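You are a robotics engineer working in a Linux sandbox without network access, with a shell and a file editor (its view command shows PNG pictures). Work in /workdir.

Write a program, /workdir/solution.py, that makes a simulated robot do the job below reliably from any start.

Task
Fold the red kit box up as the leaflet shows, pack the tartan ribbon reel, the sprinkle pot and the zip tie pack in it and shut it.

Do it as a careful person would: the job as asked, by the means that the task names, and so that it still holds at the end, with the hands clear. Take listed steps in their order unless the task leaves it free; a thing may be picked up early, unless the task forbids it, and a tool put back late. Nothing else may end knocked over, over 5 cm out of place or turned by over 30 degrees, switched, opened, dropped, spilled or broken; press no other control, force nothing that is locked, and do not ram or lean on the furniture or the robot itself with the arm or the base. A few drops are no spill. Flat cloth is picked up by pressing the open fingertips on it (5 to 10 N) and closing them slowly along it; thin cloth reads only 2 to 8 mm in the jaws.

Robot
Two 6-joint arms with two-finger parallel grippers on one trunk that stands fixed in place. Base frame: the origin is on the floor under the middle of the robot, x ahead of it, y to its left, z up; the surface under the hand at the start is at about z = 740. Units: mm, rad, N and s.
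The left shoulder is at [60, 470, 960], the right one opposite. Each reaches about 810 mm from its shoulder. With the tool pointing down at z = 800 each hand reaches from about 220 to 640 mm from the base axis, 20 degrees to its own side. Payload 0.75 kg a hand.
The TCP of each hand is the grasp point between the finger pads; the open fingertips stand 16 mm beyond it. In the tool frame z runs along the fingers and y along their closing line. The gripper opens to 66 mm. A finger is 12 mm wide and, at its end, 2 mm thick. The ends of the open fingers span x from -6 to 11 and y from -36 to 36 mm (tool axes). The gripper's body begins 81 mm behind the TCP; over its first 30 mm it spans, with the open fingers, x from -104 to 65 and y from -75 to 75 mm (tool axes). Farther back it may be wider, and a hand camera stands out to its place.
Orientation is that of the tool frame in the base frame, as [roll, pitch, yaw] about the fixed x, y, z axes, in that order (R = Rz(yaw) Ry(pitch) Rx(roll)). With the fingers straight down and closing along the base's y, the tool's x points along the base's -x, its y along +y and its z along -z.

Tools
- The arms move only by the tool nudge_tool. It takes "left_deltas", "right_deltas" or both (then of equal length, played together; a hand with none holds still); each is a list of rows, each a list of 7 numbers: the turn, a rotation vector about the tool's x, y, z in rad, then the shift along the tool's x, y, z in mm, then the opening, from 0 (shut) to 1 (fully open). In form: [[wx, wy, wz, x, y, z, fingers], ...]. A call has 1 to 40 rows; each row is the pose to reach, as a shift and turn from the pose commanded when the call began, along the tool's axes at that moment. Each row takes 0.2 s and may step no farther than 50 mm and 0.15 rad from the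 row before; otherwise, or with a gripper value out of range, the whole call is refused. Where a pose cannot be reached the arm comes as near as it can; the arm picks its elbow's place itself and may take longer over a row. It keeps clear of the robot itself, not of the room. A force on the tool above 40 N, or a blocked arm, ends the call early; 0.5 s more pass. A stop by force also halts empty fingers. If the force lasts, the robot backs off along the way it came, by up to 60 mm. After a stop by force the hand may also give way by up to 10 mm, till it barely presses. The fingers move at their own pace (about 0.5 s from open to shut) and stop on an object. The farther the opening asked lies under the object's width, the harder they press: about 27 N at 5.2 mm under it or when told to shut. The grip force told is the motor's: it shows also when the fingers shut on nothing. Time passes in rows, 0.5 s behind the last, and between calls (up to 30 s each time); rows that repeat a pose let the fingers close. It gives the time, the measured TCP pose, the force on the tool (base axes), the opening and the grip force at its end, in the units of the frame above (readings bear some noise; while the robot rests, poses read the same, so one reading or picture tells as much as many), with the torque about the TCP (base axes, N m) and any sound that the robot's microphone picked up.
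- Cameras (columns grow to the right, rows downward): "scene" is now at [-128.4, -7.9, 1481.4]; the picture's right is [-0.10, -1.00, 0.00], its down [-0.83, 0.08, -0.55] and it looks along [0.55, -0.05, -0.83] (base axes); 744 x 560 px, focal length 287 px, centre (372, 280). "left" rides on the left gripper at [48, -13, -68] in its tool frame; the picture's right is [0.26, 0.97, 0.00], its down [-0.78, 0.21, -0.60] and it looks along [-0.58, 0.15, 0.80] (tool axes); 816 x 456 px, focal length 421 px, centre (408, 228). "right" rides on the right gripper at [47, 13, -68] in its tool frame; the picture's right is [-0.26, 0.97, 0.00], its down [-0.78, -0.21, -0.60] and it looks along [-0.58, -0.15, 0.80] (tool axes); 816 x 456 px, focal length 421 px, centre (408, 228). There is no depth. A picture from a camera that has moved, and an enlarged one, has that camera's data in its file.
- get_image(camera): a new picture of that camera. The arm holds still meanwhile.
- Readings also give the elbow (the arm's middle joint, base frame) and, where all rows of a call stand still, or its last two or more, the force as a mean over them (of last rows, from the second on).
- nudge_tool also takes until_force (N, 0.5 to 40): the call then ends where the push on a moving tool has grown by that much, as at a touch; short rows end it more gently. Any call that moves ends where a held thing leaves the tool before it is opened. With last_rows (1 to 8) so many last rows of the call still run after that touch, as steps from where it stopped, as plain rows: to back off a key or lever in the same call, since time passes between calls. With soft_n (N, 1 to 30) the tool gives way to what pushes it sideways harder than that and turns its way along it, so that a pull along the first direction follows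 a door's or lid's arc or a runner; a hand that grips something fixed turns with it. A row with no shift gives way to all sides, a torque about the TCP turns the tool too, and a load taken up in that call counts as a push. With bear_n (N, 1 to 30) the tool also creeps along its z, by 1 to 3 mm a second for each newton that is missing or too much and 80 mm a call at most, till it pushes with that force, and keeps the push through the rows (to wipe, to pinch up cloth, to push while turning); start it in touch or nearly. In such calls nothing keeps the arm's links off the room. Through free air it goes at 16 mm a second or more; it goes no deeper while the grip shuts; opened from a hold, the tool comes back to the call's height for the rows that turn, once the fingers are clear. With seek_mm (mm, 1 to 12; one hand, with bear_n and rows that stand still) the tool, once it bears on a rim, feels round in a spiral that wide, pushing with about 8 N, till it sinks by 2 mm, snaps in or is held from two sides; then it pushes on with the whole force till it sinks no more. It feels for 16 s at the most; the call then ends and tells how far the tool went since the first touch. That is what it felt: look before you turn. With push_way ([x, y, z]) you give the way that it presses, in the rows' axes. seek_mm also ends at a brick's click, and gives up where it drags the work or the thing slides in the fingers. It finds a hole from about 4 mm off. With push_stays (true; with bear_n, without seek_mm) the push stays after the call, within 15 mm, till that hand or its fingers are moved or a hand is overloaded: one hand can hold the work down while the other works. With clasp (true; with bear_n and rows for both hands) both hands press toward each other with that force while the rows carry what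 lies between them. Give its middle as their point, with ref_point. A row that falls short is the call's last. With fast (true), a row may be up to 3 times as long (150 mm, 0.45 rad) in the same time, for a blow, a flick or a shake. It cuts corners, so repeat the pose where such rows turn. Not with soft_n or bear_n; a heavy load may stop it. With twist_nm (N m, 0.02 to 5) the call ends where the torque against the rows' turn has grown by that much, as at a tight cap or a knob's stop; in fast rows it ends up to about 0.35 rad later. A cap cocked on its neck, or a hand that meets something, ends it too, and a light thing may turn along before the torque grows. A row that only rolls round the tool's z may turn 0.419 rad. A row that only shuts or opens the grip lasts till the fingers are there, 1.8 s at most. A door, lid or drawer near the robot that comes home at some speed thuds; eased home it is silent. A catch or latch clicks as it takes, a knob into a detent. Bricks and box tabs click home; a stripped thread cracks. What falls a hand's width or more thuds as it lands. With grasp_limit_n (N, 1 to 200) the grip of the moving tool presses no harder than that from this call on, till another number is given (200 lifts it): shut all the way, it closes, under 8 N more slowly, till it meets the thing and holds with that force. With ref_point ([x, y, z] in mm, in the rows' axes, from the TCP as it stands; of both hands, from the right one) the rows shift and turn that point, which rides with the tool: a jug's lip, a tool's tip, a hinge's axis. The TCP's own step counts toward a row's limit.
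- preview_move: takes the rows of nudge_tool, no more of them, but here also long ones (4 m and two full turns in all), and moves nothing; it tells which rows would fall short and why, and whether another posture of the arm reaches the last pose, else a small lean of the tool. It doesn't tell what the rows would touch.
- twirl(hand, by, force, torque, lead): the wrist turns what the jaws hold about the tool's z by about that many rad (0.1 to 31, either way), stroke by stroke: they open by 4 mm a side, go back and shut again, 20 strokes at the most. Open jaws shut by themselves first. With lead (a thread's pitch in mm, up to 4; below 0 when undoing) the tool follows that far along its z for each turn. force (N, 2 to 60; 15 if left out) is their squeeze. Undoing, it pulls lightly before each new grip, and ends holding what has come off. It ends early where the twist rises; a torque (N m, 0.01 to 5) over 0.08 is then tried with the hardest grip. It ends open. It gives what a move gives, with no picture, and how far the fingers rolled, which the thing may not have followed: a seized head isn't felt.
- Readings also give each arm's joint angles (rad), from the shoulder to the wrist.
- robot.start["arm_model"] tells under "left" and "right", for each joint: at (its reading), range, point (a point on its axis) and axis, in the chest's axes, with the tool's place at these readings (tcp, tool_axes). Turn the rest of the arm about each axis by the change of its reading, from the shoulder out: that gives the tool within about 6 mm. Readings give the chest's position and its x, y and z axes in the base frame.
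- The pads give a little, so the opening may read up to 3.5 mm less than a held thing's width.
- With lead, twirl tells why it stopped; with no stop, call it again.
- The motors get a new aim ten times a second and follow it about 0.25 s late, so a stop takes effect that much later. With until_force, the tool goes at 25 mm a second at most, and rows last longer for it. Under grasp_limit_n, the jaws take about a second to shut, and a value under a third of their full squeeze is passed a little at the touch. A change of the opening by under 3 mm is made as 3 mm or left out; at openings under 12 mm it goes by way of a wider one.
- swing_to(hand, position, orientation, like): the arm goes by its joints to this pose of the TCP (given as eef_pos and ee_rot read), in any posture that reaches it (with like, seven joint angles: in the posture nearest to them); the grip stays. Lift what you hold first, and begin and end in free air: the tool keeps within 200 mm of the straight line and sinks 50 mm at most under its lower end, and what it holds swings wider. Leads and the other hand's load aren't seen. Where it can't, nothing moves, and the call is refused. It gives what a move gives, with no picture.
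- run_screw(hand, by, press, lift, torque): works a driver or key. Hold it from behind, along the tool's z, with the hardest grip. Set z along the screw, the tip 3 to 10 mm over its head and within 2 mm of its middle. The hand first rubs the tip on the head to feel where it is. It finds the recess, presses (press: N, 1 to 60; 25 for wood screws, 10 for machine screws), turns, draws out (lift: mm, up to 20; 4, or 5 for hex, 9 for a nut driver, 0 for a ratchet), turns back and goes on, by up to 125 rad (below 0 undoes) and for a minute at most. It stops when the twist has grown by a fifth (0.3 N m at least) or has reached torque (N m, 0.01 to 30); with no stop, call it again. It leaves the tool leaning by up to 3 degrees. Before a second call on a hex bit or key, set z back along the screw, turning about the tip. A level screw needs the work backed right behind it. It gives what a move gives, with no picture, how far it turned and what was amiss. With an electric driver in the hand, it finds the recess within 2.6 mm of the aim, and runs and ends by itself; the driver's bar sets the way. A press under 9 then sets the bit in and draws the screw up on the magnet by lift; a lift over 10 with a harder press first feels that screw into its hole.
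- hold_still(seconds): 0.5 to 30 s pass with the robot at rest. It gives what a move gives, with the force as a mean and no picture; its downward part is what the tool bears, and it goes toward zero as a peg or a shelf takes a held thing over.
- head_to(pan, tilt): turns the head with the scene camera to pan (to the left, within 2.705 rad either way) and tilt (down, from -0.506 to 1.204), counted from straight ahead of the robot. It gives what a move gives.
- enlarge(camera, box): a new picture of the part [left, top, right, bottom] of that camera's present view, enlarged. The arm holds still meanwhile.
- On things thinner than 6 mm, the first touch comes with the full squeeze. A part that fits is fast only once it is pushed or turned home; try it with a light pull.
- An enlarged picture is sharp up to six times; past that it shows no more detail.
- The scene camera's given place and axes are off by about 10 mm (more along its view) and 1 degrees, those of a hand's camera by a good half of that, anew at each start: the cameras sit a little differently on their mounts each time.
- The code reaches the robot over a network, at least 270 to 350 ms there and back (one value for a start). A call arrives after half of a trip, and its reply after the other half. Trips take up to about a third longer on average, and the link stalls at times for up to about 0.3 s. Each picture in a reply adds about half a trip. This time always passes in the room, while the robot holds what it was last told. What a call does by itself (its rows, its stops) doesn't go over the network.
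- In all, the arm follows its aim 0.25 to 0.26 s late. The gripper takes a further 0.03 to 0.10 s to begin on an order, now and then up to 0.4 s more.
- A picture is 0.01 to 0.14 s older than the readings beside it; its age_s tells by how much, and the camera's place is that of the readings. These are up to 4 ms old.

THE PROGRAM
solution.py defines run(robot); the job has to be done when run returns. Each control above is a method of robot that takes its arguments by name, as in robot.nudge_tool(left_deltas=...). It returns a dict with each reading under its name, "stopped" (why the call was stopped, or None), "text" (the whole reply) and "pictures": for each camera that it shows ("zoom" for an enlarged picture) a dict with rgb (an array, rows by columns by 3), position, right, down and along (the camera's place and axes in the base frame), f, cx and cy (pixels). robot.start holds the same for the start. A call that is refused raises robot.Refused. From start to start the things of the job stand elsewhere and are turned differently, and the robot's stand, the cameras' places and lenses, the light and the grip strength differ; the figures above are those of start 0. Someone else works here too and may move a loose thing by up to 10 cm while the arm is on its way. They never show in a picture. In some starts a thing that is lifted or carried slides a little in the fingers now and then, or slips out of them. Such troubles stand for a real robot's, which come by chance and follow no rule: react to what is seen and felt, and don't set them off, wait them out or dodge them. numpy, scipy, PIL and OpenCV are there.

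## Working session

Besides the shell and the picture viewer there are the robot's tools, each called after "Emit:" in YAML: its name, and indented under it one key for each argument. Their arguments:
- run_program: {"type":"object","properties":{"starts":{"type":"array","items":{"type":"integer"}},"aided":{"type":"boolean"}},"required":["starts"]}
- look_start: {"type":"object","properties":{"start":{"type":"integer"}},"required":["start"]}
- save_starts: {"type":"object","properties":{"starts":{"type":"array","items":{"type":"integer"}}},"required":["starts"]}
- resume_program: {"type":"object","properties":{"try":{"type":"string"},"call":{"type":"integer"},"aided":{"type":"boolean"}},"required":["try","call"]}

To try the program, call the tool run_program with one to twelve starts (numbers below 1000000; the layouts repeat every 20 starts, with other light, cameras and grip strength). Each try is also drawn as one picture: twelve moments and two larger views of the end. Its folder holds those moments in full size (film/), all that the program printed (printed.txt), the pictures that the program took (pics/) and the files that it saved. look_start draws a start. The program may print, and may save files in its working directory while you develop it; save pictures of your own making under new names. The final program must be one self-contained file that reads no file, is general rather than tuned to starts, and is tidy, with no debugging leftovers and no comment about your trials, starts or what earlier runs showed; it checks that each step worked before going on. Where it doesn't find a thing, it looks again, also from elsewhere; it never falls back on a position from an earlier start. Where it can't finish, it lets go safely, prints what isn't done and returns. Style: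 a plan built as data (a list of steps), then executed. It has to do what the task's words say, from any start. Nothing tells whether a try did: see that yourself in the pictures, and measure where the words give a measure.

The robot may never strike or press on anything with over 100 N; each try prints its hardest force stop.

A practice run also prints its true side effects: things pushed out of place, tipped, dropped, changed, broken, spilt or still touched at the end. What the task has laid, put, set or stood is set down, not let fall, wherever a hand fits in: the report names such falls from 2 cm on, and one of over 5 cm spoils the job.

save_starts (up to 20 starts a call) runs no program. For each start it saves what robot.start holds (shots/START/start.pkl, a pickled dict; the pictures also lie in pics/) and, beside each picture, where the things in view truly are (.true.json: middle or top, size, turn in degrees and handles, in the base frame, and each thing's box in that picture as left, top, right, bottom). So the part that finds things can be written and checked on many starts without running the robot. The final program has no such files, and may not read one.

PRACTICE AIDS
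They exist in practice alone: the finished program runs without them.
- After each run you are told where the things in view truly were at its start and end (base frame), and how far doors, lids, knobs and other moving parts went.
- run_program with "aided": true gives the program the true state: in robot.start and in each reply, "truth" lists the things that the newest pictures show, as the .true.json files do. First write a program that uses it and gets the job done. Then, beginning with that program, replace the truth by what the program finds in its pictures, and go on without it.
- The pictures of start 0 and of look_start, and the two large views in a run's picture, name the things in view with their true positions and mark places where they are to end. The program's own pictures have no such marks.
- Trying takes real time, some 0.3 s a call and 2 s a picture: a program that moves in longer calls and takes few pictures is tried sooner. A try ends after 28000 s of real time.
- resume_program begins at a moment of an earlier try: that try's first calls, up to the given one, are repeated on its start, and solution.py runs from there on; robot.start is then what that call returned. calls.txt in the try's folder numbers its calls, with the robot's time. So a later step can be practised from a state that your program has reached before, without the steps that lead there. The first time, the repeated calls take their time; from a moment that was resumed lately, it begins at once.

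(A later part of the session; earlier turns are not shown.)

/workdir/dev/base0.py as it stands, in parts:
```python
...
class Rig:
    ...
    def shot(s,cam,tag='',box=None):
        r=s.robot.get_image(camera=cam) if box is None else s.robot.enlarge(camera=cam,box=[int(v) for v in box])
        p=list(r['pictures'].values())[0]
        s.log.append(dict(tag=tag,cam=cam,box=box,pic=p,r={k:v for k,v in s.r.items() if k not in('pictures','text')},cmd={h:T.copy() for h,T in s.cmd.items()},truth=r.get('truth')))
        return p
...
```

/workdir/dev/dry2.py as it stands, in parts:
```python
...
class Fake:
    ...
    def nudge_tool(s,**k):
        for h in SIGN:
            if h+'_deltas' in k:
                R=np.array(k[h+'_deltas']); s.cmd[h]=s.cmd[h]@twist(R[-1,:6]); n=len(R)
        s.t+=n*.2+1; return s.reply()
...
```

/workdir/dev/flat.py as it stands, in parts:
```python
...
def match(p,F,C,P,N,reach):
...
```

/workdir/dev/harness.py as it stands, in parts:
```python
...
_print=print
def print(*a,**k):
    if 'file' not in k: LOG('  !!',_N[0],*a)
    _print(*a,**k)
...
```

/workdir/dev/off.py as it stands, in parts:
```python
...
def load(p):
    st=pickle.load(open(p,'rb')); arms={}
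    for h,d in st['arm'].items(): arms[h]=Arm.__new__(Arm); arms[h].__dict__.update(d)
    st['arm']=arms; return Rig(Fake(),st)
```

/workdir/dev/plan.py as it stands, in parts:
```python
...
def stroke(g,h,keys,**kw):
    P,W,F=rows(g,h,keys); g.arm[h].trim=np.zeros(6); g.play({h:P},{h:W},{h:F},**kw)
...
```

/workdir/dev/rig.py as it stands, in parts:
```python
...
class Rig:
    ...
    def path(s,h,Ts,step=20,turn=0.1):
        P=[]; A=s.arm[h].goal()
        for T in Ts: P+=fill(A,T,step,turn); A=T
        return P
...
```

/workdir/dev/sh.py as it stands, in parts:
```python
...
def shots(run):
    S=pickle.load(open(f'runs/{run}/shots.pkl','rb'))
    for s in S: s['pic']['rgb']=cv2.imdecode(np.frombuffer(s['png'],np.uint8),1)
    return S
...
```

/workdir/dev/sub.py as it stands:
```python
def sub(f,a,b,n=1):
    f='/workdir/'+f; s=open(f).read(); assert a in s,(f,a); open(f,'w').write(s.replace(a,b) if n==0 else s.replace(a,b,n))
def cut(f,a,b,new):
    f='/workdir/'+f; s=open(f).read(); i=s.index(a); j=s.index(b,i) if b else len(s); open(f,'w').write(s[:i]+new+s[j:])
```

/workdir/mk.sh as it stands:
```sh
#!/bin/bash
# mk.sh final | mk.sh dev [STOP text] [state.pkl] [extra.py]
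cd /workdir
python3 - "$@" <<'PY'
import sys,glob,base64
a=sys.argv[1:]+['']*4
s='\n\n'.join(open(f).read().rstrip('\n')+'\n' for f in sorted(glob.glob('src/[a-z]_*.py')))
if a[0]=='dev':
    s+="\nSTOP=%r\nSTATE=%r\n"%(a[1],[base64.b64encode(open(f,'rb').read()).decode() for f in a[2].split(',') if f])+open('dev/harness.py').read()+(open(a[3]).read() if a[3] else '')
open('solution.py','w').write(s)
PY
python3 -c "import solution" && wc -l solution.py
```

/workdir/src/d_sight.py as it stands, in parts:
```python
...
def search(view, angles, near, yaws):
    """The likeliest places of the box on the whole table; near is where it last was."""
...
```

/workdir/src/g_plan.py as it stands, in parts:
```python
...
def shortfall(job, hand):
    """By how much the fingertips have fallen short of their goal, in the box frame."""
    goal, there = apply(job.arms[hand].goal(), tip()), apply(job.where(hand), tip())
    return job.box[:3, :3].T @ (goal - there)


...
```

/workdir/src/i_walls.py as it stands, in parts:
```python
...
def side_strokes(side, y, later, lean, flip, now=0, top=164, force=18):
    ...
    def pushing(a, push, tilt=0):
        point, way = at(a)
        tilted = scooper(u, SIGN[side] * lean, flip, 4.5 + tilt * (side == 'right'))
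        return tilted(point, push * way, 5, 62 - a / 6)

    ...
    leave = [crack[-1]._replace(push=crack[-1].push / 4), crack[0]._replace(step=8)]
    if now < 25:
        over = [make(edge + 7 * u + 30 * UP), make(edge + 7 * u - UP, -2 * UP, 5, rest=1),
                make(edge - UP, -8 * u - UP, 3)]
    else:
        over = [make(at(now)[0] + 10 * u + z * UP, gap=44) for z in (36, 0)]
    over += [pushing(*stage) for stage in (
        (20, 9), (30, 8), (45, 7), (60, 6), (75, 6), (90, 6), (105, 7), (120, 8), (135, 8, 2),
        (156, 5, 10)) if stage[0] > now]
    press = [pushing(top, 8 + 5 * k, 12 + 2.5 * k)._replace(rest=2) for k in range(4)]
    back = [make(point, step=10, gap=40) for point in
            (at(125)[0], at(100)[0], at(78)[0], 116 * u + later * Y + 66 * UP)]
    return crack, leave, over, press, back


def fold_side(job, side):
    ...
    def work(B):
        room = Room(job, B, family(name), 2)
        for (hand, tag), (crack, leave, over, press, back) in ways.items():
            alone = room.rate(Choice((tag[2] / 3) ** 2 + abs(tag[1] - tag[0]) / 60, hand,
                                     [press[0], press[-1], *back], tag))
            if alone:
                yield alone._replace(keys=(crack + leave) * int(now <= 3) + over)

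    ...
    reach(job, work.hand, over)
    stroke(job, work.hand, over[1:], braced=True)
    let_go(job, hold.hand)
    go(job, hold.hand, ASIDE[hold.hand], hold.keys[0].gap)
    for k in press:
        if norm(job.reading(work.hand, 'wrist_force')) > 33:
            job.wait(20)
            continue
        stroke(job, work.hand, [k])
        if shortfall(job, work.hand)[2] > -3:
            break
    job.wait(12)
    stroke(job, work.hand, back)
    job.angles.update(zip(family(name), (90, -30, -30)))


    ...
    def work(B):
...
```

```bash
cd /workdir && python3 - <<'E'
import glob,re
for d in sorted(glob.glob('runs/08[39]_*')+glob.glob('runs/077_*')):
    L=open(d+'/detail.txt').read().split('\n'); on=False; out=''
    for i,l in enumerate(L):
        if l.startswith('FOLD THE RIGHT SIDE try 0'): on=True
        elif re.match('[A-Z]{4}',l): on=False
        if on and l.startswith('  plan'): out=l.split(' cpu')[0][10:]
        m=on and re.search(r'\| ([lr])(\d+) at (\d+) (-?\d+) (\d+) short (\S+ \S+ \S+) push -2 -?0 -5 F (\S+ \S+ \S+)',l)
        if m:
            nxt=[re.search(r'\| %s\d+ at (\d+) -?\d+ (\d+) short \S+ \S+ (\S+) push \S+ \S+ (\S+) F \S+ \S+ (\S+)'%m[1],x) for x in L[i+1:i+6]]
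            print(d[5:],out,'at',m[3],m[5],'sh',m[6],'F',m[7],'STOP' if 'stopped' in L[i-1] else '','|',' ; '.join(' '.join(n.groups()) for n in nxt if n)[:60]); on=False
E
```

```text
077_start67 r 0.9 (-80,-35,0,1) l 2.2 (-45,-80) at 46 30 sh -2 -0 -7 F 4 0 8  | 44 31 -7 -5 7 ; 44 31 -8 -5 6 ; 40 29 -11 -8 25 ; 40 29 -10 
077_start68 r 1.4 (-80,-35,0,1) l 2.3 (-15,-120) at 45 31 sh -1 0 -7 F 10 4 35  | 44 29 -5 -5 21 ; 43 27 -4 -5 17 ; 40 27 -8 -8 25 ; 40 27 -7 
077_start70 r 0.8 (-80,-80,0,1) l 1.3 (-45,-120) at 50 30 sh -6 -0 -7 F 2 -7 8  | 47 31 -7 -5 3 ; 46 32 -8 -5 2 ; 43 27 -9 -8 19 ; 44 28 -8 -1
077_start71  r 0.9 (-80,-35,0,1) l 1.5 (-15,-80) at 44 29 sh -1 -0 -6 F 4 3 20  | 43 28 -4 -5 16 ; 43 27 -4 -5 14 ; 42 26 -7 -8 21 ; 41 25 -6 
077_start73  r 0.9 (-80,-35,0,1) l 1.0 (-45,-120) at 48 33 sh -4 -0 -9 F 5 1 13  | 44 32 -9 -5 5 ; 44 32 -9 -5 4 ; 40 31 -12 -8 23 ; 40 30 -11 
077_start75  r 1.4 (-80,-35,0,1) l 1.5 (-15,-80) at 47 29 sh -3 -2 -6 F 4 1 16  | 45 29 -5 -5 9 ; 45 28 -5 -5 10 ; 42 28 -9 -8 24 ; 42 28 -9 -
077_start76  r 1.2 (-80,-35,0,1) l 0.6 (-45,-120) at 46 33 sh -2 -0 -9 F 4 -1 13  | 44 33 -10 -5 6 ; 44 33 -10 -5 5 ; 39 30 -12 -8 22 ; 38 30 -1
077_start77  r 1.1 (-80,-35,0,1) l 2.6 (-45,-120) at 47 30 sh -3 -1 -7 F 10 5 32  | 45 28 -4 -5 21 ; 44 26 -3 -5 17 ; 40 26 -7 -8 26 ; 40 26 -6 
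077_start78 r 0.8 (-80,-35,0,1) l 1.4 (-45,-80) at 45 32 sh -1 0 -8 F 1 -4 9  | 44 32 -9 -5 4 ; 44 33 -9 -5 4 ; 40 31 -12 -8 23 ; 40 31 -11 
077_start79 r 1.1 (-80,-35,0,1) l 2.5 (-15,-120) at 46 31 sh -2 1 -7 F 10 4 34  | 45 29 -5 -5 21 ; 44 28 -4 -5 18 ; 40 27 -8 -8 27 ; 40 27 -8 
083_start80  r 1.0 (-80,-35,0,1) l 0.6 (-45,-120) at 48 32 sh -4 -1 -8 F 4 1 13  | 45 32 -9 -5 6 ; 44 33 -9 -5 4 ; 40 30 -11 -8 22 ; 39 30 -10 
083_start83  r 1.0 (-80,-35,0,1) l 3.0 (-15,-80) at 45 29 sh -1 -0 -6 F 4 -1 21  | 44 27 -4 -5 15 ; 44 27 -4 -5 13 ; 40 26 -7 -8 21 ; 41 26 -6 
083_start84  r 1.1 (-80,-35,0,1) l 1.7 (-15,-80) at 46 29 sh -2 0 -5 F 6 4 20  | 45 27 -3 -5 16 ; 44 27 -3 -5 14 ; 43 25 -7 -8 22 ; 43 26 -6 
083_start85 r 1.0 (-80,-35,0,1) l 2.1 (-45,-80) at 45 30 sh -1 -1 -7 F 1 -2 9  | 44 30 -6 -5 6 ; 44 30 -7 -5 6 ; 40 28 -9 -8 23 ; 40 29 -9 -1
083_start86  r 1.1 (-80,-35,0,1) l 1.8 (-15,-80) at 44 30 sh -0 -0 -6 F 5 3 20  | 43 27 -3 -5 15 ; 43 26 -3 -5 14 ; 41 25 -6 -8 20 ; 41 25 -5 
083_start88  r 1.4 (-80,-35,0,1) l 2.4 (-15,-120) at 48 29 sh -4 -1 -6 F 11 4 34  | 46 27 -4 -5 20 ; 45 26 -3 -5 16 ; 41 26 -7 -8 25 ; 41 26 -7 
083_start89 r 0.8 (-80,-35,0,1) l 1.8 (-45,-80) at 46 32 sh -2 0 -8 F 1 -3 8  | 43 32 -9 -5 3 ; 43 33 -9 -5 4 ; 40 31 -12 -8 25 ; 40 31 -11 
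083_start92 r 1.1 (-80,-35,0,1) l 2.7 (-45,-120) at 45 30 sh -1 0 -7 F 9 5 33  | 44 28 -4 -5 20 ; 43 27 -3 -5 18 ; 39 26 -7 -8 26 ; 40 27 -7 
083_start97  r 2.2 (0,45,0,1) l 2.2 (-15,-40) at 45 31 sh -1 0 -8 F 2 -0 12  | 43 31 -8 -5 6 ; 43 31 -8 -5 5 ; 40 30 -11 -8 26 ; 39 29 -10 
083_start99 r 2.0 (-80,-35,0,1) l 3.2 (-45,-120) at 119 3 sh -75 -2 20 F -4 -3 2 STOP | 124 54 -6 0 -6
089_start101 r 0.8 (-80,-35,0,1) l 2.0 (-15,-120) at 46 31 sh -2 -0 -7 F 7 3 15  | 44 30 -6 -5 13 ; 44 29 -6 -5 11 ; 39 29 -10 -8 23 ; 39 29 -1
089_start103  r 1.1 (-80,-35,0,1) l 3.0 (-15,-80) at 45 29 sh -1 -0 -6 F 5 2 22  | 43 26 -3 -5 14 ; 43 26 -2 -5 13 ; 42 24 -5 -8 20 ; 41 23 -3 
089_start104  r 1.2 (-80,-35,0,1) l 1.8 (-15,-80) at 46 28 sh -2 -1 -5 F 4 1 22  | 45 27 -4 -5 14 ; 45 27 -3 -5 15 ; 42 26 -8 -8 23 ; 42 27 -7 
089_start105 r 0.8 (-80,-35,0,1) l 2.6 (-45,-80) at 47 30 sh -3 -1 -6 F 2 -2 9  | 44 30 -7 -5 2 ; 44 31 -8 -5 4 ; 40 29 -10 -8 24 ; 40 29 -10 
089_start106  r 1.0 (-80,-35,0,1) l 1.8 (-15,-80) at 45 29 sh -2 -1 -6 F 4 2 21  | 44 27 -3 -5 16 ; 44 26 -3 -5 14 ; 42 25 -6 -8 20 ; 42 25 -5 
089_start108  r 1.6 (-80,-35,0,1) l 3.3 (-45,-120) at 48 31 sh -4 -0 -8 F 6 4 5 STOP | 55 79 -4 0 -6
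089_start111  r 1.3 (-80,-35,0,1) l 1.5 (-15,-80) at 48 29 sh -4 0 -6 F 6 2 17  | 45 29 -6 -5 10 ; 45 30 -7 -5 2 ; 45 31 -7 -5 3
089_start112 r 1.0 (-80,-35,0,1) l 2.8 (-45,-120) at 45 30 sh -1 0 -7 F 7 3 26  | 44 28 -5 -5 20 ; 44 27 -4 -5 18 ; 41 26 -8 -8 25 ; 40 27 -8 
089_start117  r 1.3 (-80,-35,0,1) l 2.6 (-45,-120) at 46 29 sh -3 -1 -6 F 10 6 26  | 46 27 -4 -5 19 ; 45 26 -3 -5 17 ; 40 26 -7 -8 22 ; 40 26 -7 
089_start119 r 1.8 (-80,-35,0,1) l 2.8 (-15,-120) at 46 32 sh -2 1 -8 F 4 3 2 STOP | 55 80 -5 0 -6
```

```bash
cd /workdir && python3 - <<'E'
import sys; sys.path.insert(0,'dev')
from sub import sub
sub('src/i_walls.py',"""        (156, 5, 10)) if stage[0] > now]
    press = [pushing(top, 8 + 5 * k, 12 + 2.5 * k)._replace(rest=2) for k in range(4)]
""","""        (146, 5, 6)) if stage[0] > now]
    press = [pushing(*stage)._replace(rest=2) for stage in (
        (155, 5, 10), (top, 8, 12), (top, 13, 14.5), (top, 18, 17), (top, 23, 19.5))]
""")
sub('src/i_walls.py',"""        stroke(job, work.hand, [k])
        if shortfall(job, work.hand)[2] > -3:
""","""        stroke(job, work.hand, [k])
        if k is not press[0] and shortfall(job, work.hand)[2] > -3:
""")
E
grep -h "RIGHT SIDE try 0" runs/089_start{108,119}/log.txt; grep -n "SHUT" runs/089_start119/log.txt
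./mk.sh dev " ear" runs/089_start108/state_90.pkl
```

```text
FOLD THE RIGHT SIDE try 0 call 90 t 215
FOLD THE RIGHT SIDE try 0 call 59 t 111
156:SHUT THE LID try 0 call 404 t 1122
163:SHUT THE LID try 1 call 430 t 1184
174:SHUT THE LID try 2 call 465 t 1237
180:SHUT THE LID try 3 call 479 t 1273
187:SHUT THE LID try 4 call 497 t 1298
2378 solution.py
```

```bash
cd /workdir && awk '/^SHUT THE LID try 0/{on=1} /^SHUT THE LID try 1/{on=0} on' runs/089_start119/detail.txt | grep -v 'nudg t[0-9]* $' | cut -c1-200 | head -40; grep -E "^(FOLD THE (RIGHT|LEFT) WING|FOLD THE FLAP|RAISE THE BACK)" -A6 runs/089_start119/log.txt | grep -E "[rl]w=|f=|bw=" | cut -c1-150
```

```text
SHUT THE LID try 0 call 404 t 1122
  plan 404 r 1.8 None l 0.7 -100 cpu 0.6
405 nudg t1129 | l17 at 1 -96 77 short -0 1 -0 push 0 0 0 F 4 -9 4 gap 40 grip 0.0
  look 406 304 -130 181.8 err -1.1 -1.5 0.2 
407 nudg t1130 | l1 at 0 -95 77 short 0 0 -0 push 0 0 0 F 3 -7 4 gap 40 grip 0.1
408 nudg t1133 | l7 at 3 -97 56 short -2 2 2 push 0 0 -15 F -1 1 19 gap 40 grip 0.1
  look 409 304 -130 181.8 err -1.2 -1.5 0.2 wt?82/88 iw?98/91
410 nudg t1137 | l0 at 3 -97 55 short -3 2 2 push 0 0 -15 F 0 -1 19 gap 40 grip 0.0 | r17 at 1 297 116 short -1 -0 1 push 0 0 0 F -1 -0 4 gap 0 grip 21.3
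411 nudg t1146 | l0 at 3 -97 55 short -3 2 2 push 0 0 -15 F 1 -1 19 gap 40 grip 0.1 | r40 at 2 80 126 short -2 -34 -50 push 0 -1 -3 F -2 1 5 gap 0 grip 21.6
412 nudg t1151 | l0 at 1 -98 55 short -0 4 3 push 0 0 -15 F 0 -6 19 gap 40 grip 0.0 | r20 at -0 48 82 short 0 -2 -7 push 0 -1 -3 F 15 22 27 gap 0 grip 22.1
  look 413 305 -127 181.6 err -2.7 -1.3 0.2 wt?82/91 iw?98/88 l=62/62 rbe?87/92 lbe?85/92
414 nudg t1156 | l14 at -9 -116 110 short 9 -8 -31 push 0 0 0 F 5 -8 1 gap 40 grip 0.1 | r0 at -2 50 86 short 3 -2 -10 push 0 -1 -3 F 1 1 3 gap 0 grip 0.7
415 nudg t1160 | l13 at -11 -80 92 short 11 -7 -29 push -0 6 0 F 6 -17 -4 gap 40 grip 0.0 | r13 at -3 49 88 short 3 -3 -13 push 0 -2 -8 F 5 13 17 gap 0 grip 0.1
416 nudg t1162 | l0 at -7 -77 90 short 7 -10 -27 push -0 6 0 F 4 -10 -3 gap 40 grip 0.1 | r9 at -5 42 81 short 5 -0 -20 push 0 -1 -12 F 4 5 20 gap 0 grip 0.0
417 nudg t1167 | l20 at -2 -75 63 short 3 1 -6 push 0 0 -20 F -2 4 8 gap 40 grip 0.0 | r0 at 1 46 66 short -1 -4 -5 push 0 -1 -12 F -1 0 3 gap 0 grip 0.1
418 nudg t1169 | l0 at -2 -75 63 short 2 2 -6 push 0 0 -20 F -3 3 7 gap 40 grip 0.1 | r5 at -1 44 99 short 1 -2 -13 push 0 0 0 F 2 0 -7 gap 0 grip 0.0
419 nudg t1171 | l7 at -7 -64 117 short 8 -9 -35 push 0 0 0 F 1 0 -6 gap 40 grip 0.0
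420 nudg t1175 | r18 at -9 438 250 short -2 -5 -6 push 0 0 0 F -2 -0 -6 gap 0 grip 0.0
421 nudg t1181 | l22 at -38 -607 248 short -2 1 -3 push 0 0 0 F -9 -0 -0 gap 40 grip 0.0
422 hold t1184
  look 426 308 -118 179.1 err -1.7 -1.4 0.3 wt=82/91 iw?98/88 bw=95/49 l=-4/50 f=62/54
  look 430 308 -119 179.1 err -1.8 -1.5 0.3 wt=82/91 iw?98/88 bw=95/49 l=-4/50 f=62/54 rw?94/93 lw?94/93
  look 326 365 -140 182.8 err -1.6 5.2 0.3 bw=34/36 l=14/30
  look 336 365 -139 182.9 err -1.4 -0.9 0.2 bw=34/36 l=9/7 f=-29/-26 rw=94/93
  look 346 366 -140 183.1 err -1.3 -1.3 0.3 bw=33/35 l=9/7 f=-30/-26 lw=94/94
  look 354 366 -140 182.9 err -1.5 -1.1 0.2 bw=30/32 l=12/10 f=52/51
```

```bash
cd /workdir && sed -n '411,415p' runs/089_start119/calls.txt | cut -c1-200; python3 - <<'E'
import pickle,cv2,numpy as np
S=pickle.load(open('runs/089_start119/shots.pkl','rb'))
ims=[]
for s in S:
    if s['n'] in (409,413):
        ims.append(cv2.imdecode(np.frombuffer(s['png'],np.uint8),1)[:,:,::-1])
        print(s['n'],{t['name'][12:]:t['now'] for t in s['truth'] if 'now' in t})
cv2.imwrite('/tmp/shot.png',np.hstack(ims))
E
for r in runs/089_* runs/083_*; do echo -n "${r:5}: "; awk '/^SHUT THE LID try 0/{on=1} /^SHUT THE LID try 1/{on=0} on' $r/detail.txt | grep -B1 -m1 -E ' l[=?][0-9]+/' | sed -E 's/.*\| (r[0-9]+ at)/\1/; s/push.*F/F/; s/gap.*//; s/look [0-9]+ ([-0-9]+ [-0-9]+ [0-9.]+) err [-0-9. ]+/\1 /; s/(wt|iw|lfe)\?[^ ]+//g' | tr '\n' ' '; echo; done
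```

```text
411 1146.3 s nudge_tool
412 1151.1 s nudge_tool
413 1151.9 s enlarge
414 1156.0 s nudge_tool
415 1159.5 s nudge_tool
409 {'wall top': 88.2, 'front wall': 89.5, 'inner wall': 91.0, 'right front ear': 89.6, 'left front ear': 89.6, 'right side': 90.2, 'left side': 90.1, 'lid flap': 50.6, 'right back ear': 86.1, 'left back ear': 85.5}
413 {'wall top': 90.7, 'front wall': 89.6, 'inner wall': 88.5, 'lid': 62.4, 'lid flap': 51.0, 'back wall': 90.5, 'right front ear': 89.6, 'left front ear': 89.6, 'left back ear': 92.1, 'right back ear': 92.2, 'left lid wing': 93.5}
089_start101: r24 at -0 47 77 short 0 -1 -1 F 10 12 13    366 -90 183.5 wt=82/88  l=69/68 
089_start103: r21 at -0 48 77 short 0 -2 -2 F 11 13 14    358 -87 181.6 wt=82/90  l=66/66 lbe?96/90 
089_start104: r20 at -0 47 76 short 0 -1 -1 F 6 9 11    362 -92 181.6 wt=82/89  l=68/68 
089_start105: 
089_start106: r20 at 1 47 77 short -1 -1 -2 F 9 13 12    360 -91 180.1 l=66/66  lbe?85/90 
089_start108: 
089_start111: r20 at 0 48 77 short -0 -2 -2 F 8 11 11    364 -91 179.5  l=68/67 rbe?85/90  
089_start112: r22 at 0 47 77 short -0 -1 -2 F 11 14 14    323 -107 179.4   l=68/67 rbe?84/90 
089_start117: 
089_start119: r20 at -0 48 82 short 0 -2 -7 F 15 22 27    305 -127 181.6   l=62/62 rbe?87/92 lbe?85/92 
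083_start80: r20 at -1 47 80 short 1 -1 -5 F 10 17 19    335 -70 183.2 wt=82/91  l=62/62  lbe?85/90 
083_start83: r20 at 1 47 77 short -1 -1 -2 F 11 15 15    359 -87 180.9   l=65/65 
083_start84: r20 at 1 46 76 short -1 -0 -1 F 12 11 12    362 -97 180.5 wt=82/89  l=68/68 lbe?83/90 
083_start85: r21 at 1 46 77 short -1 -0 -1 F 10 10 12    356 -86 182.4   l=68/68 
083_start86: r20 at 0 47 76 short -0 -0 -1 F 9 9 9    359 -86 181.5   l=67/67  
083_start88: 
083_start89: r24 at 0 47 78 short -0 -1 -2 F 10 14 16    335 -73 181.4  l=66/67  
083_start92: r20 at 0 46 77 short -0 -0 -1 F 8 9 11    337 -105 181.0   l=69/68 
083_start97: r20 at 1 46 78 short -1 -0 -3 F 10 13 16    365 -90 181.5   l=68/67 lbe?85/90 
083_start99: r20 at 0 47 78 short -0 -1 -3 F 13 15 18    337 -132 182.7   l=68/67 
```

View /tmp/shot.png

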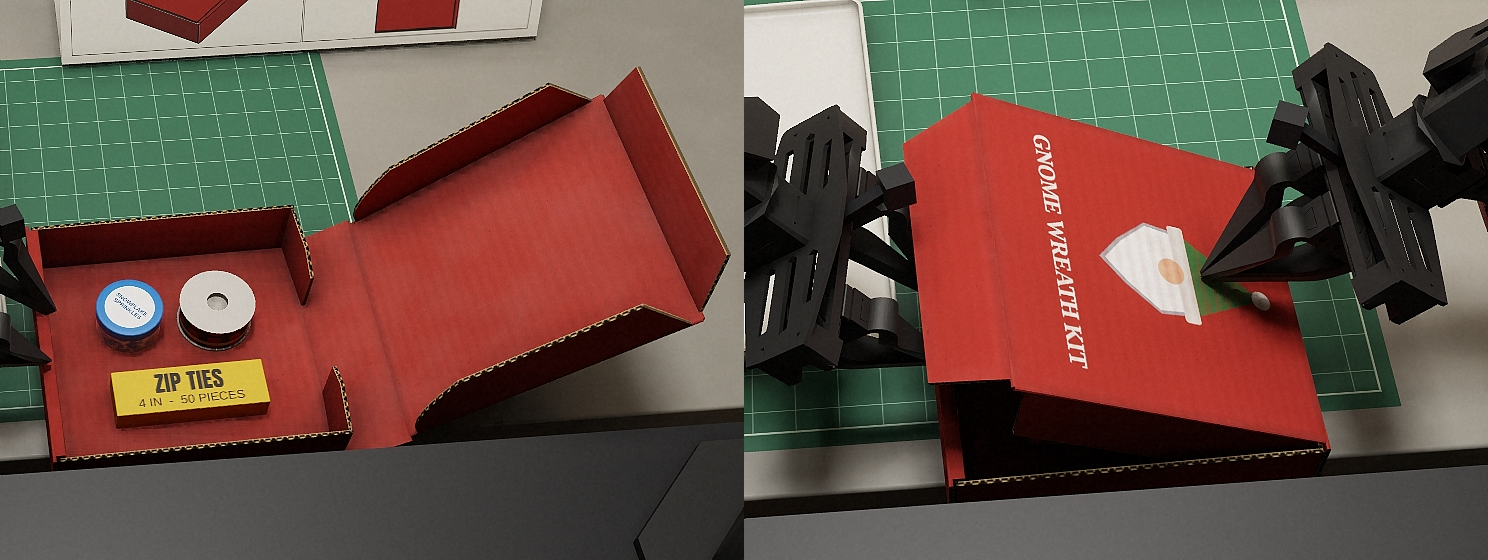

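```bash
cd /workdir && cat > dev/x_raw.py <<'E'

_run=run
def run(robot):
    if robot.start.get('t',0)<1100: return _run(robot)
    def show(r): _print('>>',r.get('stopped'),[l for l in r['text'].split('\n') if not l.startswith(('chest','head')) and not any(w in l for w in ('joint','elbow','torque:','ee_rot'))],file=_L,flush=True)
    show(robot.start)
    show(robot.enlarge(camera='scene',box=[300,200,500,350]))
    show(robot.nudge_tool(left_deltas=[[0,0,0,0,0,0,.6]]*2))
    show(robot.nudge_tool(left_deltas=[[0,0,0,0,0,-20,.6]]*2))
E
./mk.sh dev " ear" runs/089_start108/state_90.pkl dev/x_raw.py
```

```text
2387 solution.py
```

Emit:
resume_program:
  try: "089_start108"
  call: 90
  aided: true

```text
start 108: the program ran to its end; ended at 312 s after 35 calls; force stops 0; side effects: none; picture: runs/099_start108/film.png
truly, at the start (base frame, mm): red kit box middle [327.0, -245.0, 741.0], turned -177.0 degrees; tartan ribbon reel middle [508.0, 108.0, 756.0], turned 100.0 degrees; red kit box inside top [328.0, -247.0, 743.0], turned -177.0 degrees; sprinkle pot middle [424.0, 93.0, 757.0], turned 100.0 degrees; zip tie pack middle [340.0, 78.0, 754.0], turned 100.0 degrees; trims tray middle [419.0, 92.0, 746.0], turned 100.0 degrees; red kit box back wall middle [334.0, -372.0, 741.0], turned to -0.0 degrees (shut 90.0, open 0.0); red kit box left back ear middle [456.0, -365.0, 741.0], turned to 0.0 degrees (shut 90.0, open 0.0); red kit box inner wall middle [317.0, -61.0, 741.0], turned to 0.0 degrees (shut 90.0, open 0.0); red kit box left side middle [449.0, -238.0, 741.0], turned to 0.0 degrees (shut 90.0, open 0.0); red kit box wall top middle [319.0, -89.0, 741.0], turned to -0.0 degrees (shut 90.0, open 0.0); towel middle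 [430.0, 283.0, 761.0], its own corners [[564.0, 297.0, 742.0], [491.0, 345.0, 741.0], [295.0, 219.0, 763.0], [421.0, 298.0, 783.0]], 21% lying open; leaflet middle [652.0, -277.0, 873.0], turned -84.0 degrees; red kit box front wall middle [321.0, -118.0, 741.0], turned to -0.0 degrees (shut 90.0, open 0.0); red kit box lid middle [341.0, -494.0, 741.0], turned to 0.0 degrees (shut 90.0, open 0.0); red kit box left lid wing middle [453.0, -491.0, 741.0], turned to 0.0 degrees (shut 90.0, open 0.0)
truly, at the end (base frame, mm): red kit box middle [414.0, -234.0, 742.0], turned 180.0 degrees; tartan ribbon reel middle [508.0, 108.0, 756.0], turned 100.0 degrees; red kit box inside top [414.0, -235.0, 743.0], turned 180.0 degrees; sprinkle pot middle [424.0, 93.0, 757.0], turned 100.0 degrees; zip tie pack middle [340.0, 78.0, 754.0], turned 100.0 degrees; red kit box right side middle [318.0, -233.0, 767.0], turned to 91.9 degrees (shut 90.0, open 0.0); red kit box right front ear middle [305.0, -109.0, 767.0], turned to -27.1 degrees (shut 90.0, open 0.0); red kit box front wall middle [414.0, -106.0, 742.0], turned to -0.0 degrees (shut 90.0, open 0.0); red kit box right back ear middle [305.0, -357.0, 767.0], turned to -27.4 degrees (shut 90.0, open 0.0); red kit box wall top middle [414.0, -77.0, 742.0], turned to 0.1 degrees (shut 90.0, open 0.0); red kit box inner wall middle [414.0, -49.0, 742.0], turned to 0.1 degrees (shut 90.0, open 0.0); red kit box left side middle [507.0, -234.0, 767.0], turned to 97.2 degrees (shut 90.0, open 0.0); red kit box back wall middle [413.0, -361.0, 741.0], turned to 0.0 degrees (shut 90.0, open 0.0); towel middle [430.0, 283.0, 761.0], its own corners [[564.0, 297.0, 742.0], [491.0, 345.0, 741.0], [295.0, 219.0, 763.0], [421.0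, 298.0, 783.0]], 21% lying open; red kit box left front ear middle [520.0, -110.0, 768.0], turned to -26.3 degrees (shut 90.0, open 0.0); trims tray middle [419.0, 92.0, 746.0], turned 100.0 degrees
truly, parts that move: red kit box back wall turns from 90 (shut) to 0 (open) degrees: -0 at the start, -0.1 to -0 on the way, 0 at the end; red kit box left back ear turns from 90 (shut) to 0 (open) degrees: 0 at the start, -78.8 to 0 on the way, -44.8 at the end; red kit box inner wall turns from 90 (shut) to 0 (open) degrees: 0 at the start, 0 to 0.1 on the way, 0.1 at the end; red kit box left side turns from 90 (shut) to 0 (open) degrees: 0 at the start, 0 to 162.5 on the way, 97.2 at the end; red kit box wall top turns from 90 (shut) to 0 (open) degrees: -0 at the start, -0.1 to 0.1 on the way, 0.1 at the end; red kit box front wall turns from 90 (shut) to 0 (open) degrees: -0 at the start, -0 to -0 on the way, -0 at the end; red kit box lid turns from 90 (shut) to 0 (open) degrees: 0 at the start, 0 to 0 on the way, -0 at the end; red kit box left lid wing turns from 90 (shut) to 0 (open) degrees: 0 at the start, 0 to 0.1 on the way, 0.1 at the end
```

Emit:
resume_program:
  try: "089_start119"
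  call: 412
  aided: false

```text
start 119: the program ran to its end; ended at 1155 s after 3 calls; force stops 1, the hardest at 46 N; side effects: kit box lid is still touched; picture: runs/100_start119/film.png
truly, at the start (base frame, mm): red kit box middle [439.0, -287.0, 741.0], turned 179.0 degrees; tartan ribbon reel middle [375.0, 73.0, 756.0], turned -87.0 degrees; red kit box inside top [439.0, -289.0, 743.0], turned 179.0 degrees; sprinkle pot middle [460.0, 77.0, 757.0], turned -87.0 degrees; zip tie pack middle [544.0, 81.0, 754.0], turned -87.0 degrees; red kit box right side middle [317.0, -284.0, 741.0], turned to 0.0 degrees (shut 90.0, open 0.0); red kit box right front ear middle [320.0, -156.0, 741.0], turned to -0.0 degrees (shut 90.0, open 0.0); red kit box front wall middle [442.0, -160.0, 741.0], turned to -0.0 degrees (shut 90.0, open 0.0); red kit box wall top middle [443.0, -131.0, 741.0], turned to -0.0 degrees (shut 90.0, open 0.0); red kit box inner wall middle [444.0, -103.0, 741.0], turned to 0.0 degrees (shut 90.0, open 0.0); trims tray middle [465.0, 77.0, 746.0], turned -87.0 degrees; red kit box right back ear middle [314.0, -411.0, 741.0], turned to 0.0 degrees (shut 90.0, open 0.0); red kit box back wall middle [436.0, -414.0, 741.0], turned to -0.0 degrees (shut 90.0, open 0.0); red kit box left side middle [561.0, -290.0, 741.0], turned to 0.0 degrees (shut 90.0, open 0.0); red kit box left front ear middle [564.0, -163.0, 741.0], turned to -0.0 degrees (shut 90.0, open 0.0); leaflet middle [707.0, -277.0, 873.0], turned -90.0 degrees
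truly, at the end (base frame, mm): red kit box middle [307.0, -125.0, 741.0], turned -179.0 degrees; tartan ribbon reel middle [341.0, -158.0, 755.0], turned -162.0 degrees; sprinkle pot middle [341.0, -92.0, 756.0], turned -137.0 degrees; zip tie pack middle [274.0, -128.0, 753.0], turned -89.0 degrees; red kit box wall top middle [305.0, -27.0, 792.0], turned to 90.7 degrees (shut 90.0, open 0.0); red kit box front wall middle [305.0, -23.0, 767.0], turned to 89.4 degrees (shut 90.0, open 0.0); red kit box lid middle [308.0, -141.0, 837.0], turned to 62.2 degrees (shut 90.0, open 0.0); red kit box inner wall middle [305.0, -31.0, 767.0], turned to 88.5 degrees (shut 90.0, open 0.0); red kit box lid flap middle [305.0, -36.0, 873.0], turned to 50.8 degrees (shut 90.0, open 0.0); red kit box back wall middle [310.0, -227.0, 767.0], turned to 90.4 degrees (shut 90.0, open 0.0); red kit box right front ear middle [238.0, -29.0, 767.0], turned to 89.6 degrees (shut 90.0, open 0.0); red kit box right back ear middle [242.0, -225.0, 767.0], turned to 89.9 degrees (shut 90.0, open 0.0); red kit box left lid wing middle [398.0, -126.0, 821.0], turned to 93.5 degrees (shut 90.0, open 0.0); red kit box right lid wing middle [216.0, -130.0, 821.0], turned to 93.2 degrees (shut 90.0, open 0.0); red kit box right side middle [211.0, -128.0, 767.0], turned to 90.2 degrees (shut 90.0, open 0.0); trims tray middle [464.0, 79.0, 746.0], turned -88.0 degrees
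truly, parts that move: red kit box right side turns from 90 (shut) to 0 (open) degrees: 0 at the start, 0 to 161.1 on the way, 90.2 at the end; red kit box right front ear turns from 90 (shut) to 0 (open) degrees: -0 at the start, -74 to 131.1 on the way, 89.6 at the end; red kit box front wall turns from 90 (shut) to 0 (open) degrees: -0 at the start, -0 to 90.5 on the way, 89.4 at the end; red kit box wall top turns from 90 (shut) to 0 (open) degrees: -0 at the start, -0.1 to 90.7 on the way, 90.7 at the end; red kit box inner wall turns from 90 (shut) to 0 (open) degrees: 0 at the start, 0 to 110.1 on the way, 88.5 at the end; red kit box right back ear turns from 90 (shut) to 0 (open) degrees: 0 at the start, -74.4 to 109.2 on the way, 89.9 at the end; red kit box back wall turns from 90 (shut) to 0 (open) degrees: -0 at the start, -0.1 to 90.7 on the way, 90.4 at the end; red kit box left side turns from 90 (shut) to 0 (open) degrees: 0 at the start, 0 to 162.6 on the way, 90.1 at the end
```

```bash
cd /workdir; cut -c1-900 runs/100_start119/log.txt; grep -v 'nudg t[0-9]* $' runs/099_start108/detail.txt | tail -12 | sed -E 's/l[0-9]+ at[^|]*\| //' | cut -c1-140
```

```text
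>> None ['t: 1151.1', 'left_eef_pos: [306.1, -17.8, 809.8]', 'left_wrist_force: [-0.4, 6.4, 19.4]', 'left_opening: 39.6', 'left_grasp_force: 0.0', 'right_eef_pos: [318.9, -191.2, 837.5]', 'right_wrist_force: [-14.7, -22.4, 27.5]', 'right_opening: 0.0', 'right_grasp_force: 21.9', 'stops so far: 1, the hardest at 46 N']
>> None ['3.72 times; it has an f, cx and cy of its own']
>> None ['t: 1153.3', 'left_eef_pos: [307.2, -17.5, 810.7]', 'left_wrist_force: [-1.1, 3.1, 2.4]', 'left_mean force: [-0.88, 3.58, 2.47]', 'left_opening: 39.8', 'left_grasp_force: 0.1', 'right_eef_pos: [320.0, -190.6, 838.2]', 'right_wrist_force: [-1.0, 0.6, 1.7]', 'right_mean force: [-0.01, 0.26, 1.98]', 'right_opening: 0.5', 'right_grasp_force: 1.2', 'stops so far: 1, the hardest at 46 N']
>> None ['t: 1154.5', 'left_eef_pos: [305.6, -3.9, 812.6]', 'left_wrist_force: [4.1, -8.9, -6.9]', 'left_opening: 40.0', 'left_grasp_force: 0.1', 'right_eef_pos: [319.9, -190.7, 838.2]', 'right_wrist_force: [1.6, 0.0, 0.4]', 'right_opening: 0.0', 'right_grasp_force: 0.0', 'stops so far: 1, the hardest at 46 N']
116 nudg t282 | r0 at 47 -35 29 short -0 -0 -1 push -3 -0 -4 F 2 0 13 gap 38 grip 0.4
117 nudg t287 | r0 at 46 -35 29 short -0 -0 -1 push -3 -0 -4 F 3 1 12 gap 38 grip 0.3
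118 nudg t288 | r4 at 42 -36 28 short 2 1 -4 push -2 -0 -5 F 1 -2 19 gap 35 grip 0.0
119 nudg t290 | r4 at 40 -36 27 short 2 1 -8 push -2 -0 -8 F 6 3 28 gap 35 grip 0.1
120 nudg t291 | r3 at 41 -36 27 short 2 1 -8 push -4 -0 -12 F -1 -4 13 gap 35 grip 0.0
121 nudg t293 | r4 at 41 -36 27 short 2 1 -7 push -5 0 -17 F -3 -7 12 gap 35 grip 0.2
122 nudg t295 | r4 at 41 -36 27 short 2 1 -7 push -6 0 -22 F -4 -9 13 gap 34 grip 0.2
123 hold t307 | r0 at 42 -35 27 short 2 -0 -6 push -6 0 -22 F -2 -5 11 gap 34 grip 0.1
124 nudg t311 | r16 at 96 -35 67 short -0 0 0 push 0 0 0 F -6 -7 -5 gap 41 grip 0.1
  look 125 410 -236 179.2 err -3.5 -2.8 -0.7 rs=92/92 rfe=-27/-27 rbe=-27/-27 lfe?-46/-26
STOP 125
END 125 t 311 cpu 6
```

```bash
cd /workdir && sed -E 's/\| r[0-9]+ at.*//' runs/096_start117/detail.txt | grep -E '^(35[3-9]|36[0-9]) ' | cut -c1-120; echo; sed -E 's/\| r[0-9]+ at.*//' runs/090_start105/detail.txt | grep -E '^(27[4-9]|28[0-9]|29[0-9]) ' | cut -c1-100; for r in runs/089_start1{01,03,04,06,12}; do awk '/^FOLD THE RIGHT SIDE try 0/{on=1} on&&/hold/{exit} on' $r/detail.txt | tail -4 | sed -E 's/.*at [0-9]+ -?[0-9]+ ([0-9]+) short.*push \S+ \S+ (\S+) F \S+ \S+ (\S+).*/z\1 p\2 F\3;/' | tr '\n' ' '; grep -h -m1 ' rs=' $r/log.txt | grep -o 'rs=[^ ]*'; done
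```

```text
353 nudg t936 | l9 at 1 -100 3 short -1 2 -2 push 0 0 -10 F 1 -1 22 gap 21 grip 4.1 
354 nudg t938 | l6 at -2 -101 3 short 2 3 -2 push 0 0 0 F 4 -9 9 gap 60 grip 0.1 
355 nudg t940 | l7 at 1 -98 73 short -1 -0 3 push 0 0 0 F 1 0 -6 gap 61 grip 0.0 
357 nudg t945 | l17 at 1 -98 71 short -1 2 2 push 0 0 0 F -0 1 -4 gap 31 grip 0.1 
358 nudg t947 | l3 at 1 -96 54 short -1 -0 1 push 0 0 0 F -1 1 10 gap 31 grip 0.1 
359 nudg t949 | l6 at 1 -96 54 short -1 -1 -0 push 0 0 -15 F 2 -3 21 gap 30 grip 0.1 
360 nudg t950 | l4 at 1 -96 54 short -1 -0 -0 push 0 0 -20 F -3 3 26 gap 30 grip 0.1 
361 nudg t952 | l4 at 1 -96 54 short -1 -0 0 push 0 0 -25 F -2 3 31 gap 30 grip 0.0 
362 nudg t954 | l8 at 1 -97 76 short -1 1 3 push 0 0 0 F -0 -0 -6 gap 31 grip 0.0 
364 nudg t958 
365 nudg t959 
366 nudg t961 
368 nudg t968 | l29 at 0 -124 100 short -0 1 6 push 0 0 0 F -1 2 3 gap 62 grip 0.1 
369 nudg t977 | l40 at -1 -88 11 short 1 -4 -5 push 0 0 0 F 6 -14 5 gap 36 grip 2.6 

274 nudg t735 | l3 at 0 -90 12 short -0 -2 -2 push 0 0 0 F -1 2 2 gap 24 grip 2.4 
275 nudg t736 | l1 at 0 -90 14 short -0 -2 -4 push 0 0 0 F -0 1 -9 gap 24 grip 3.6 
277 nudg t738 | l2 at -1 -92 20 short 1 -6 -8 push 0 0 0 F -11 17 -7 gap 18 grip 29.3 
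279 nudg t741 | l6 at -3 -94 22 short 3 -5 -10 push 0 0 0 F -7 10 -6 gap 14 grip 28.7 
281 nudg t744 | l6 at -3 -94 22 short 3 -4 -10 push 0 0 0 F -2 4 -8 gap 13 grip 9.3 
283 nudg t746 | l4 at -2 -96 16 short 2 -2 -7 push 0 0 -6 F 1 -1 3 gap 13 grip 9.8 
285 nudg t748 | l4 at -2 -97 13 short 2 -1 -7 push 0 0 -12 F -5 8 15 gap 13 grip 9.6 
287 nudg t751 | l4 at -2 -97 12 short 2 -1 -9 push 0 0 -16 F 1 -0 16 gap 13 grip 9.5 
289 nudg t753 | l3 at -1 -98 8 short 1 -1 -5 push 0 0 -22 F 0 -1 17 gap 14 grip 9.3 
291 nudg t756 | l10 at 1 -101 2 short -1 2 1 push 0 0 -10 F -1 0 8 gap 14 grip 4.7 
293 nudg t760 | l9 at 1 -101 2 short -1 2 1 push 0 0 -10 F 1 0 8 gap 14 grip 5.0 
295 nudg t762 | l6 at -0 -100 3 short 0 1 -0 push 0 0 0 F 6 -9 -1 gap 60 grip 0.5 
z29 p-8 F23; z29 p-12 F10; z29 p-17 F14; z30 p-22 F15; rs=90/89
z24 p-8 F20; z23 p-12 F6; z24 p-17 F7; z24 p-22 F10; rs=97/96
z26 p-8 F23; z27 p-12 F10; z27 p-17 F10; z27 p-22 F14; rs=93/92
z25 p-8 F20; z25 p-12 F8; z24 p-17 F8; z24 p-22 F10; rs=97/96
z26 p-8 F25; z27 p-12 F10; z28 p-17 F13; z27 p-22 F13; rs=93/93
```

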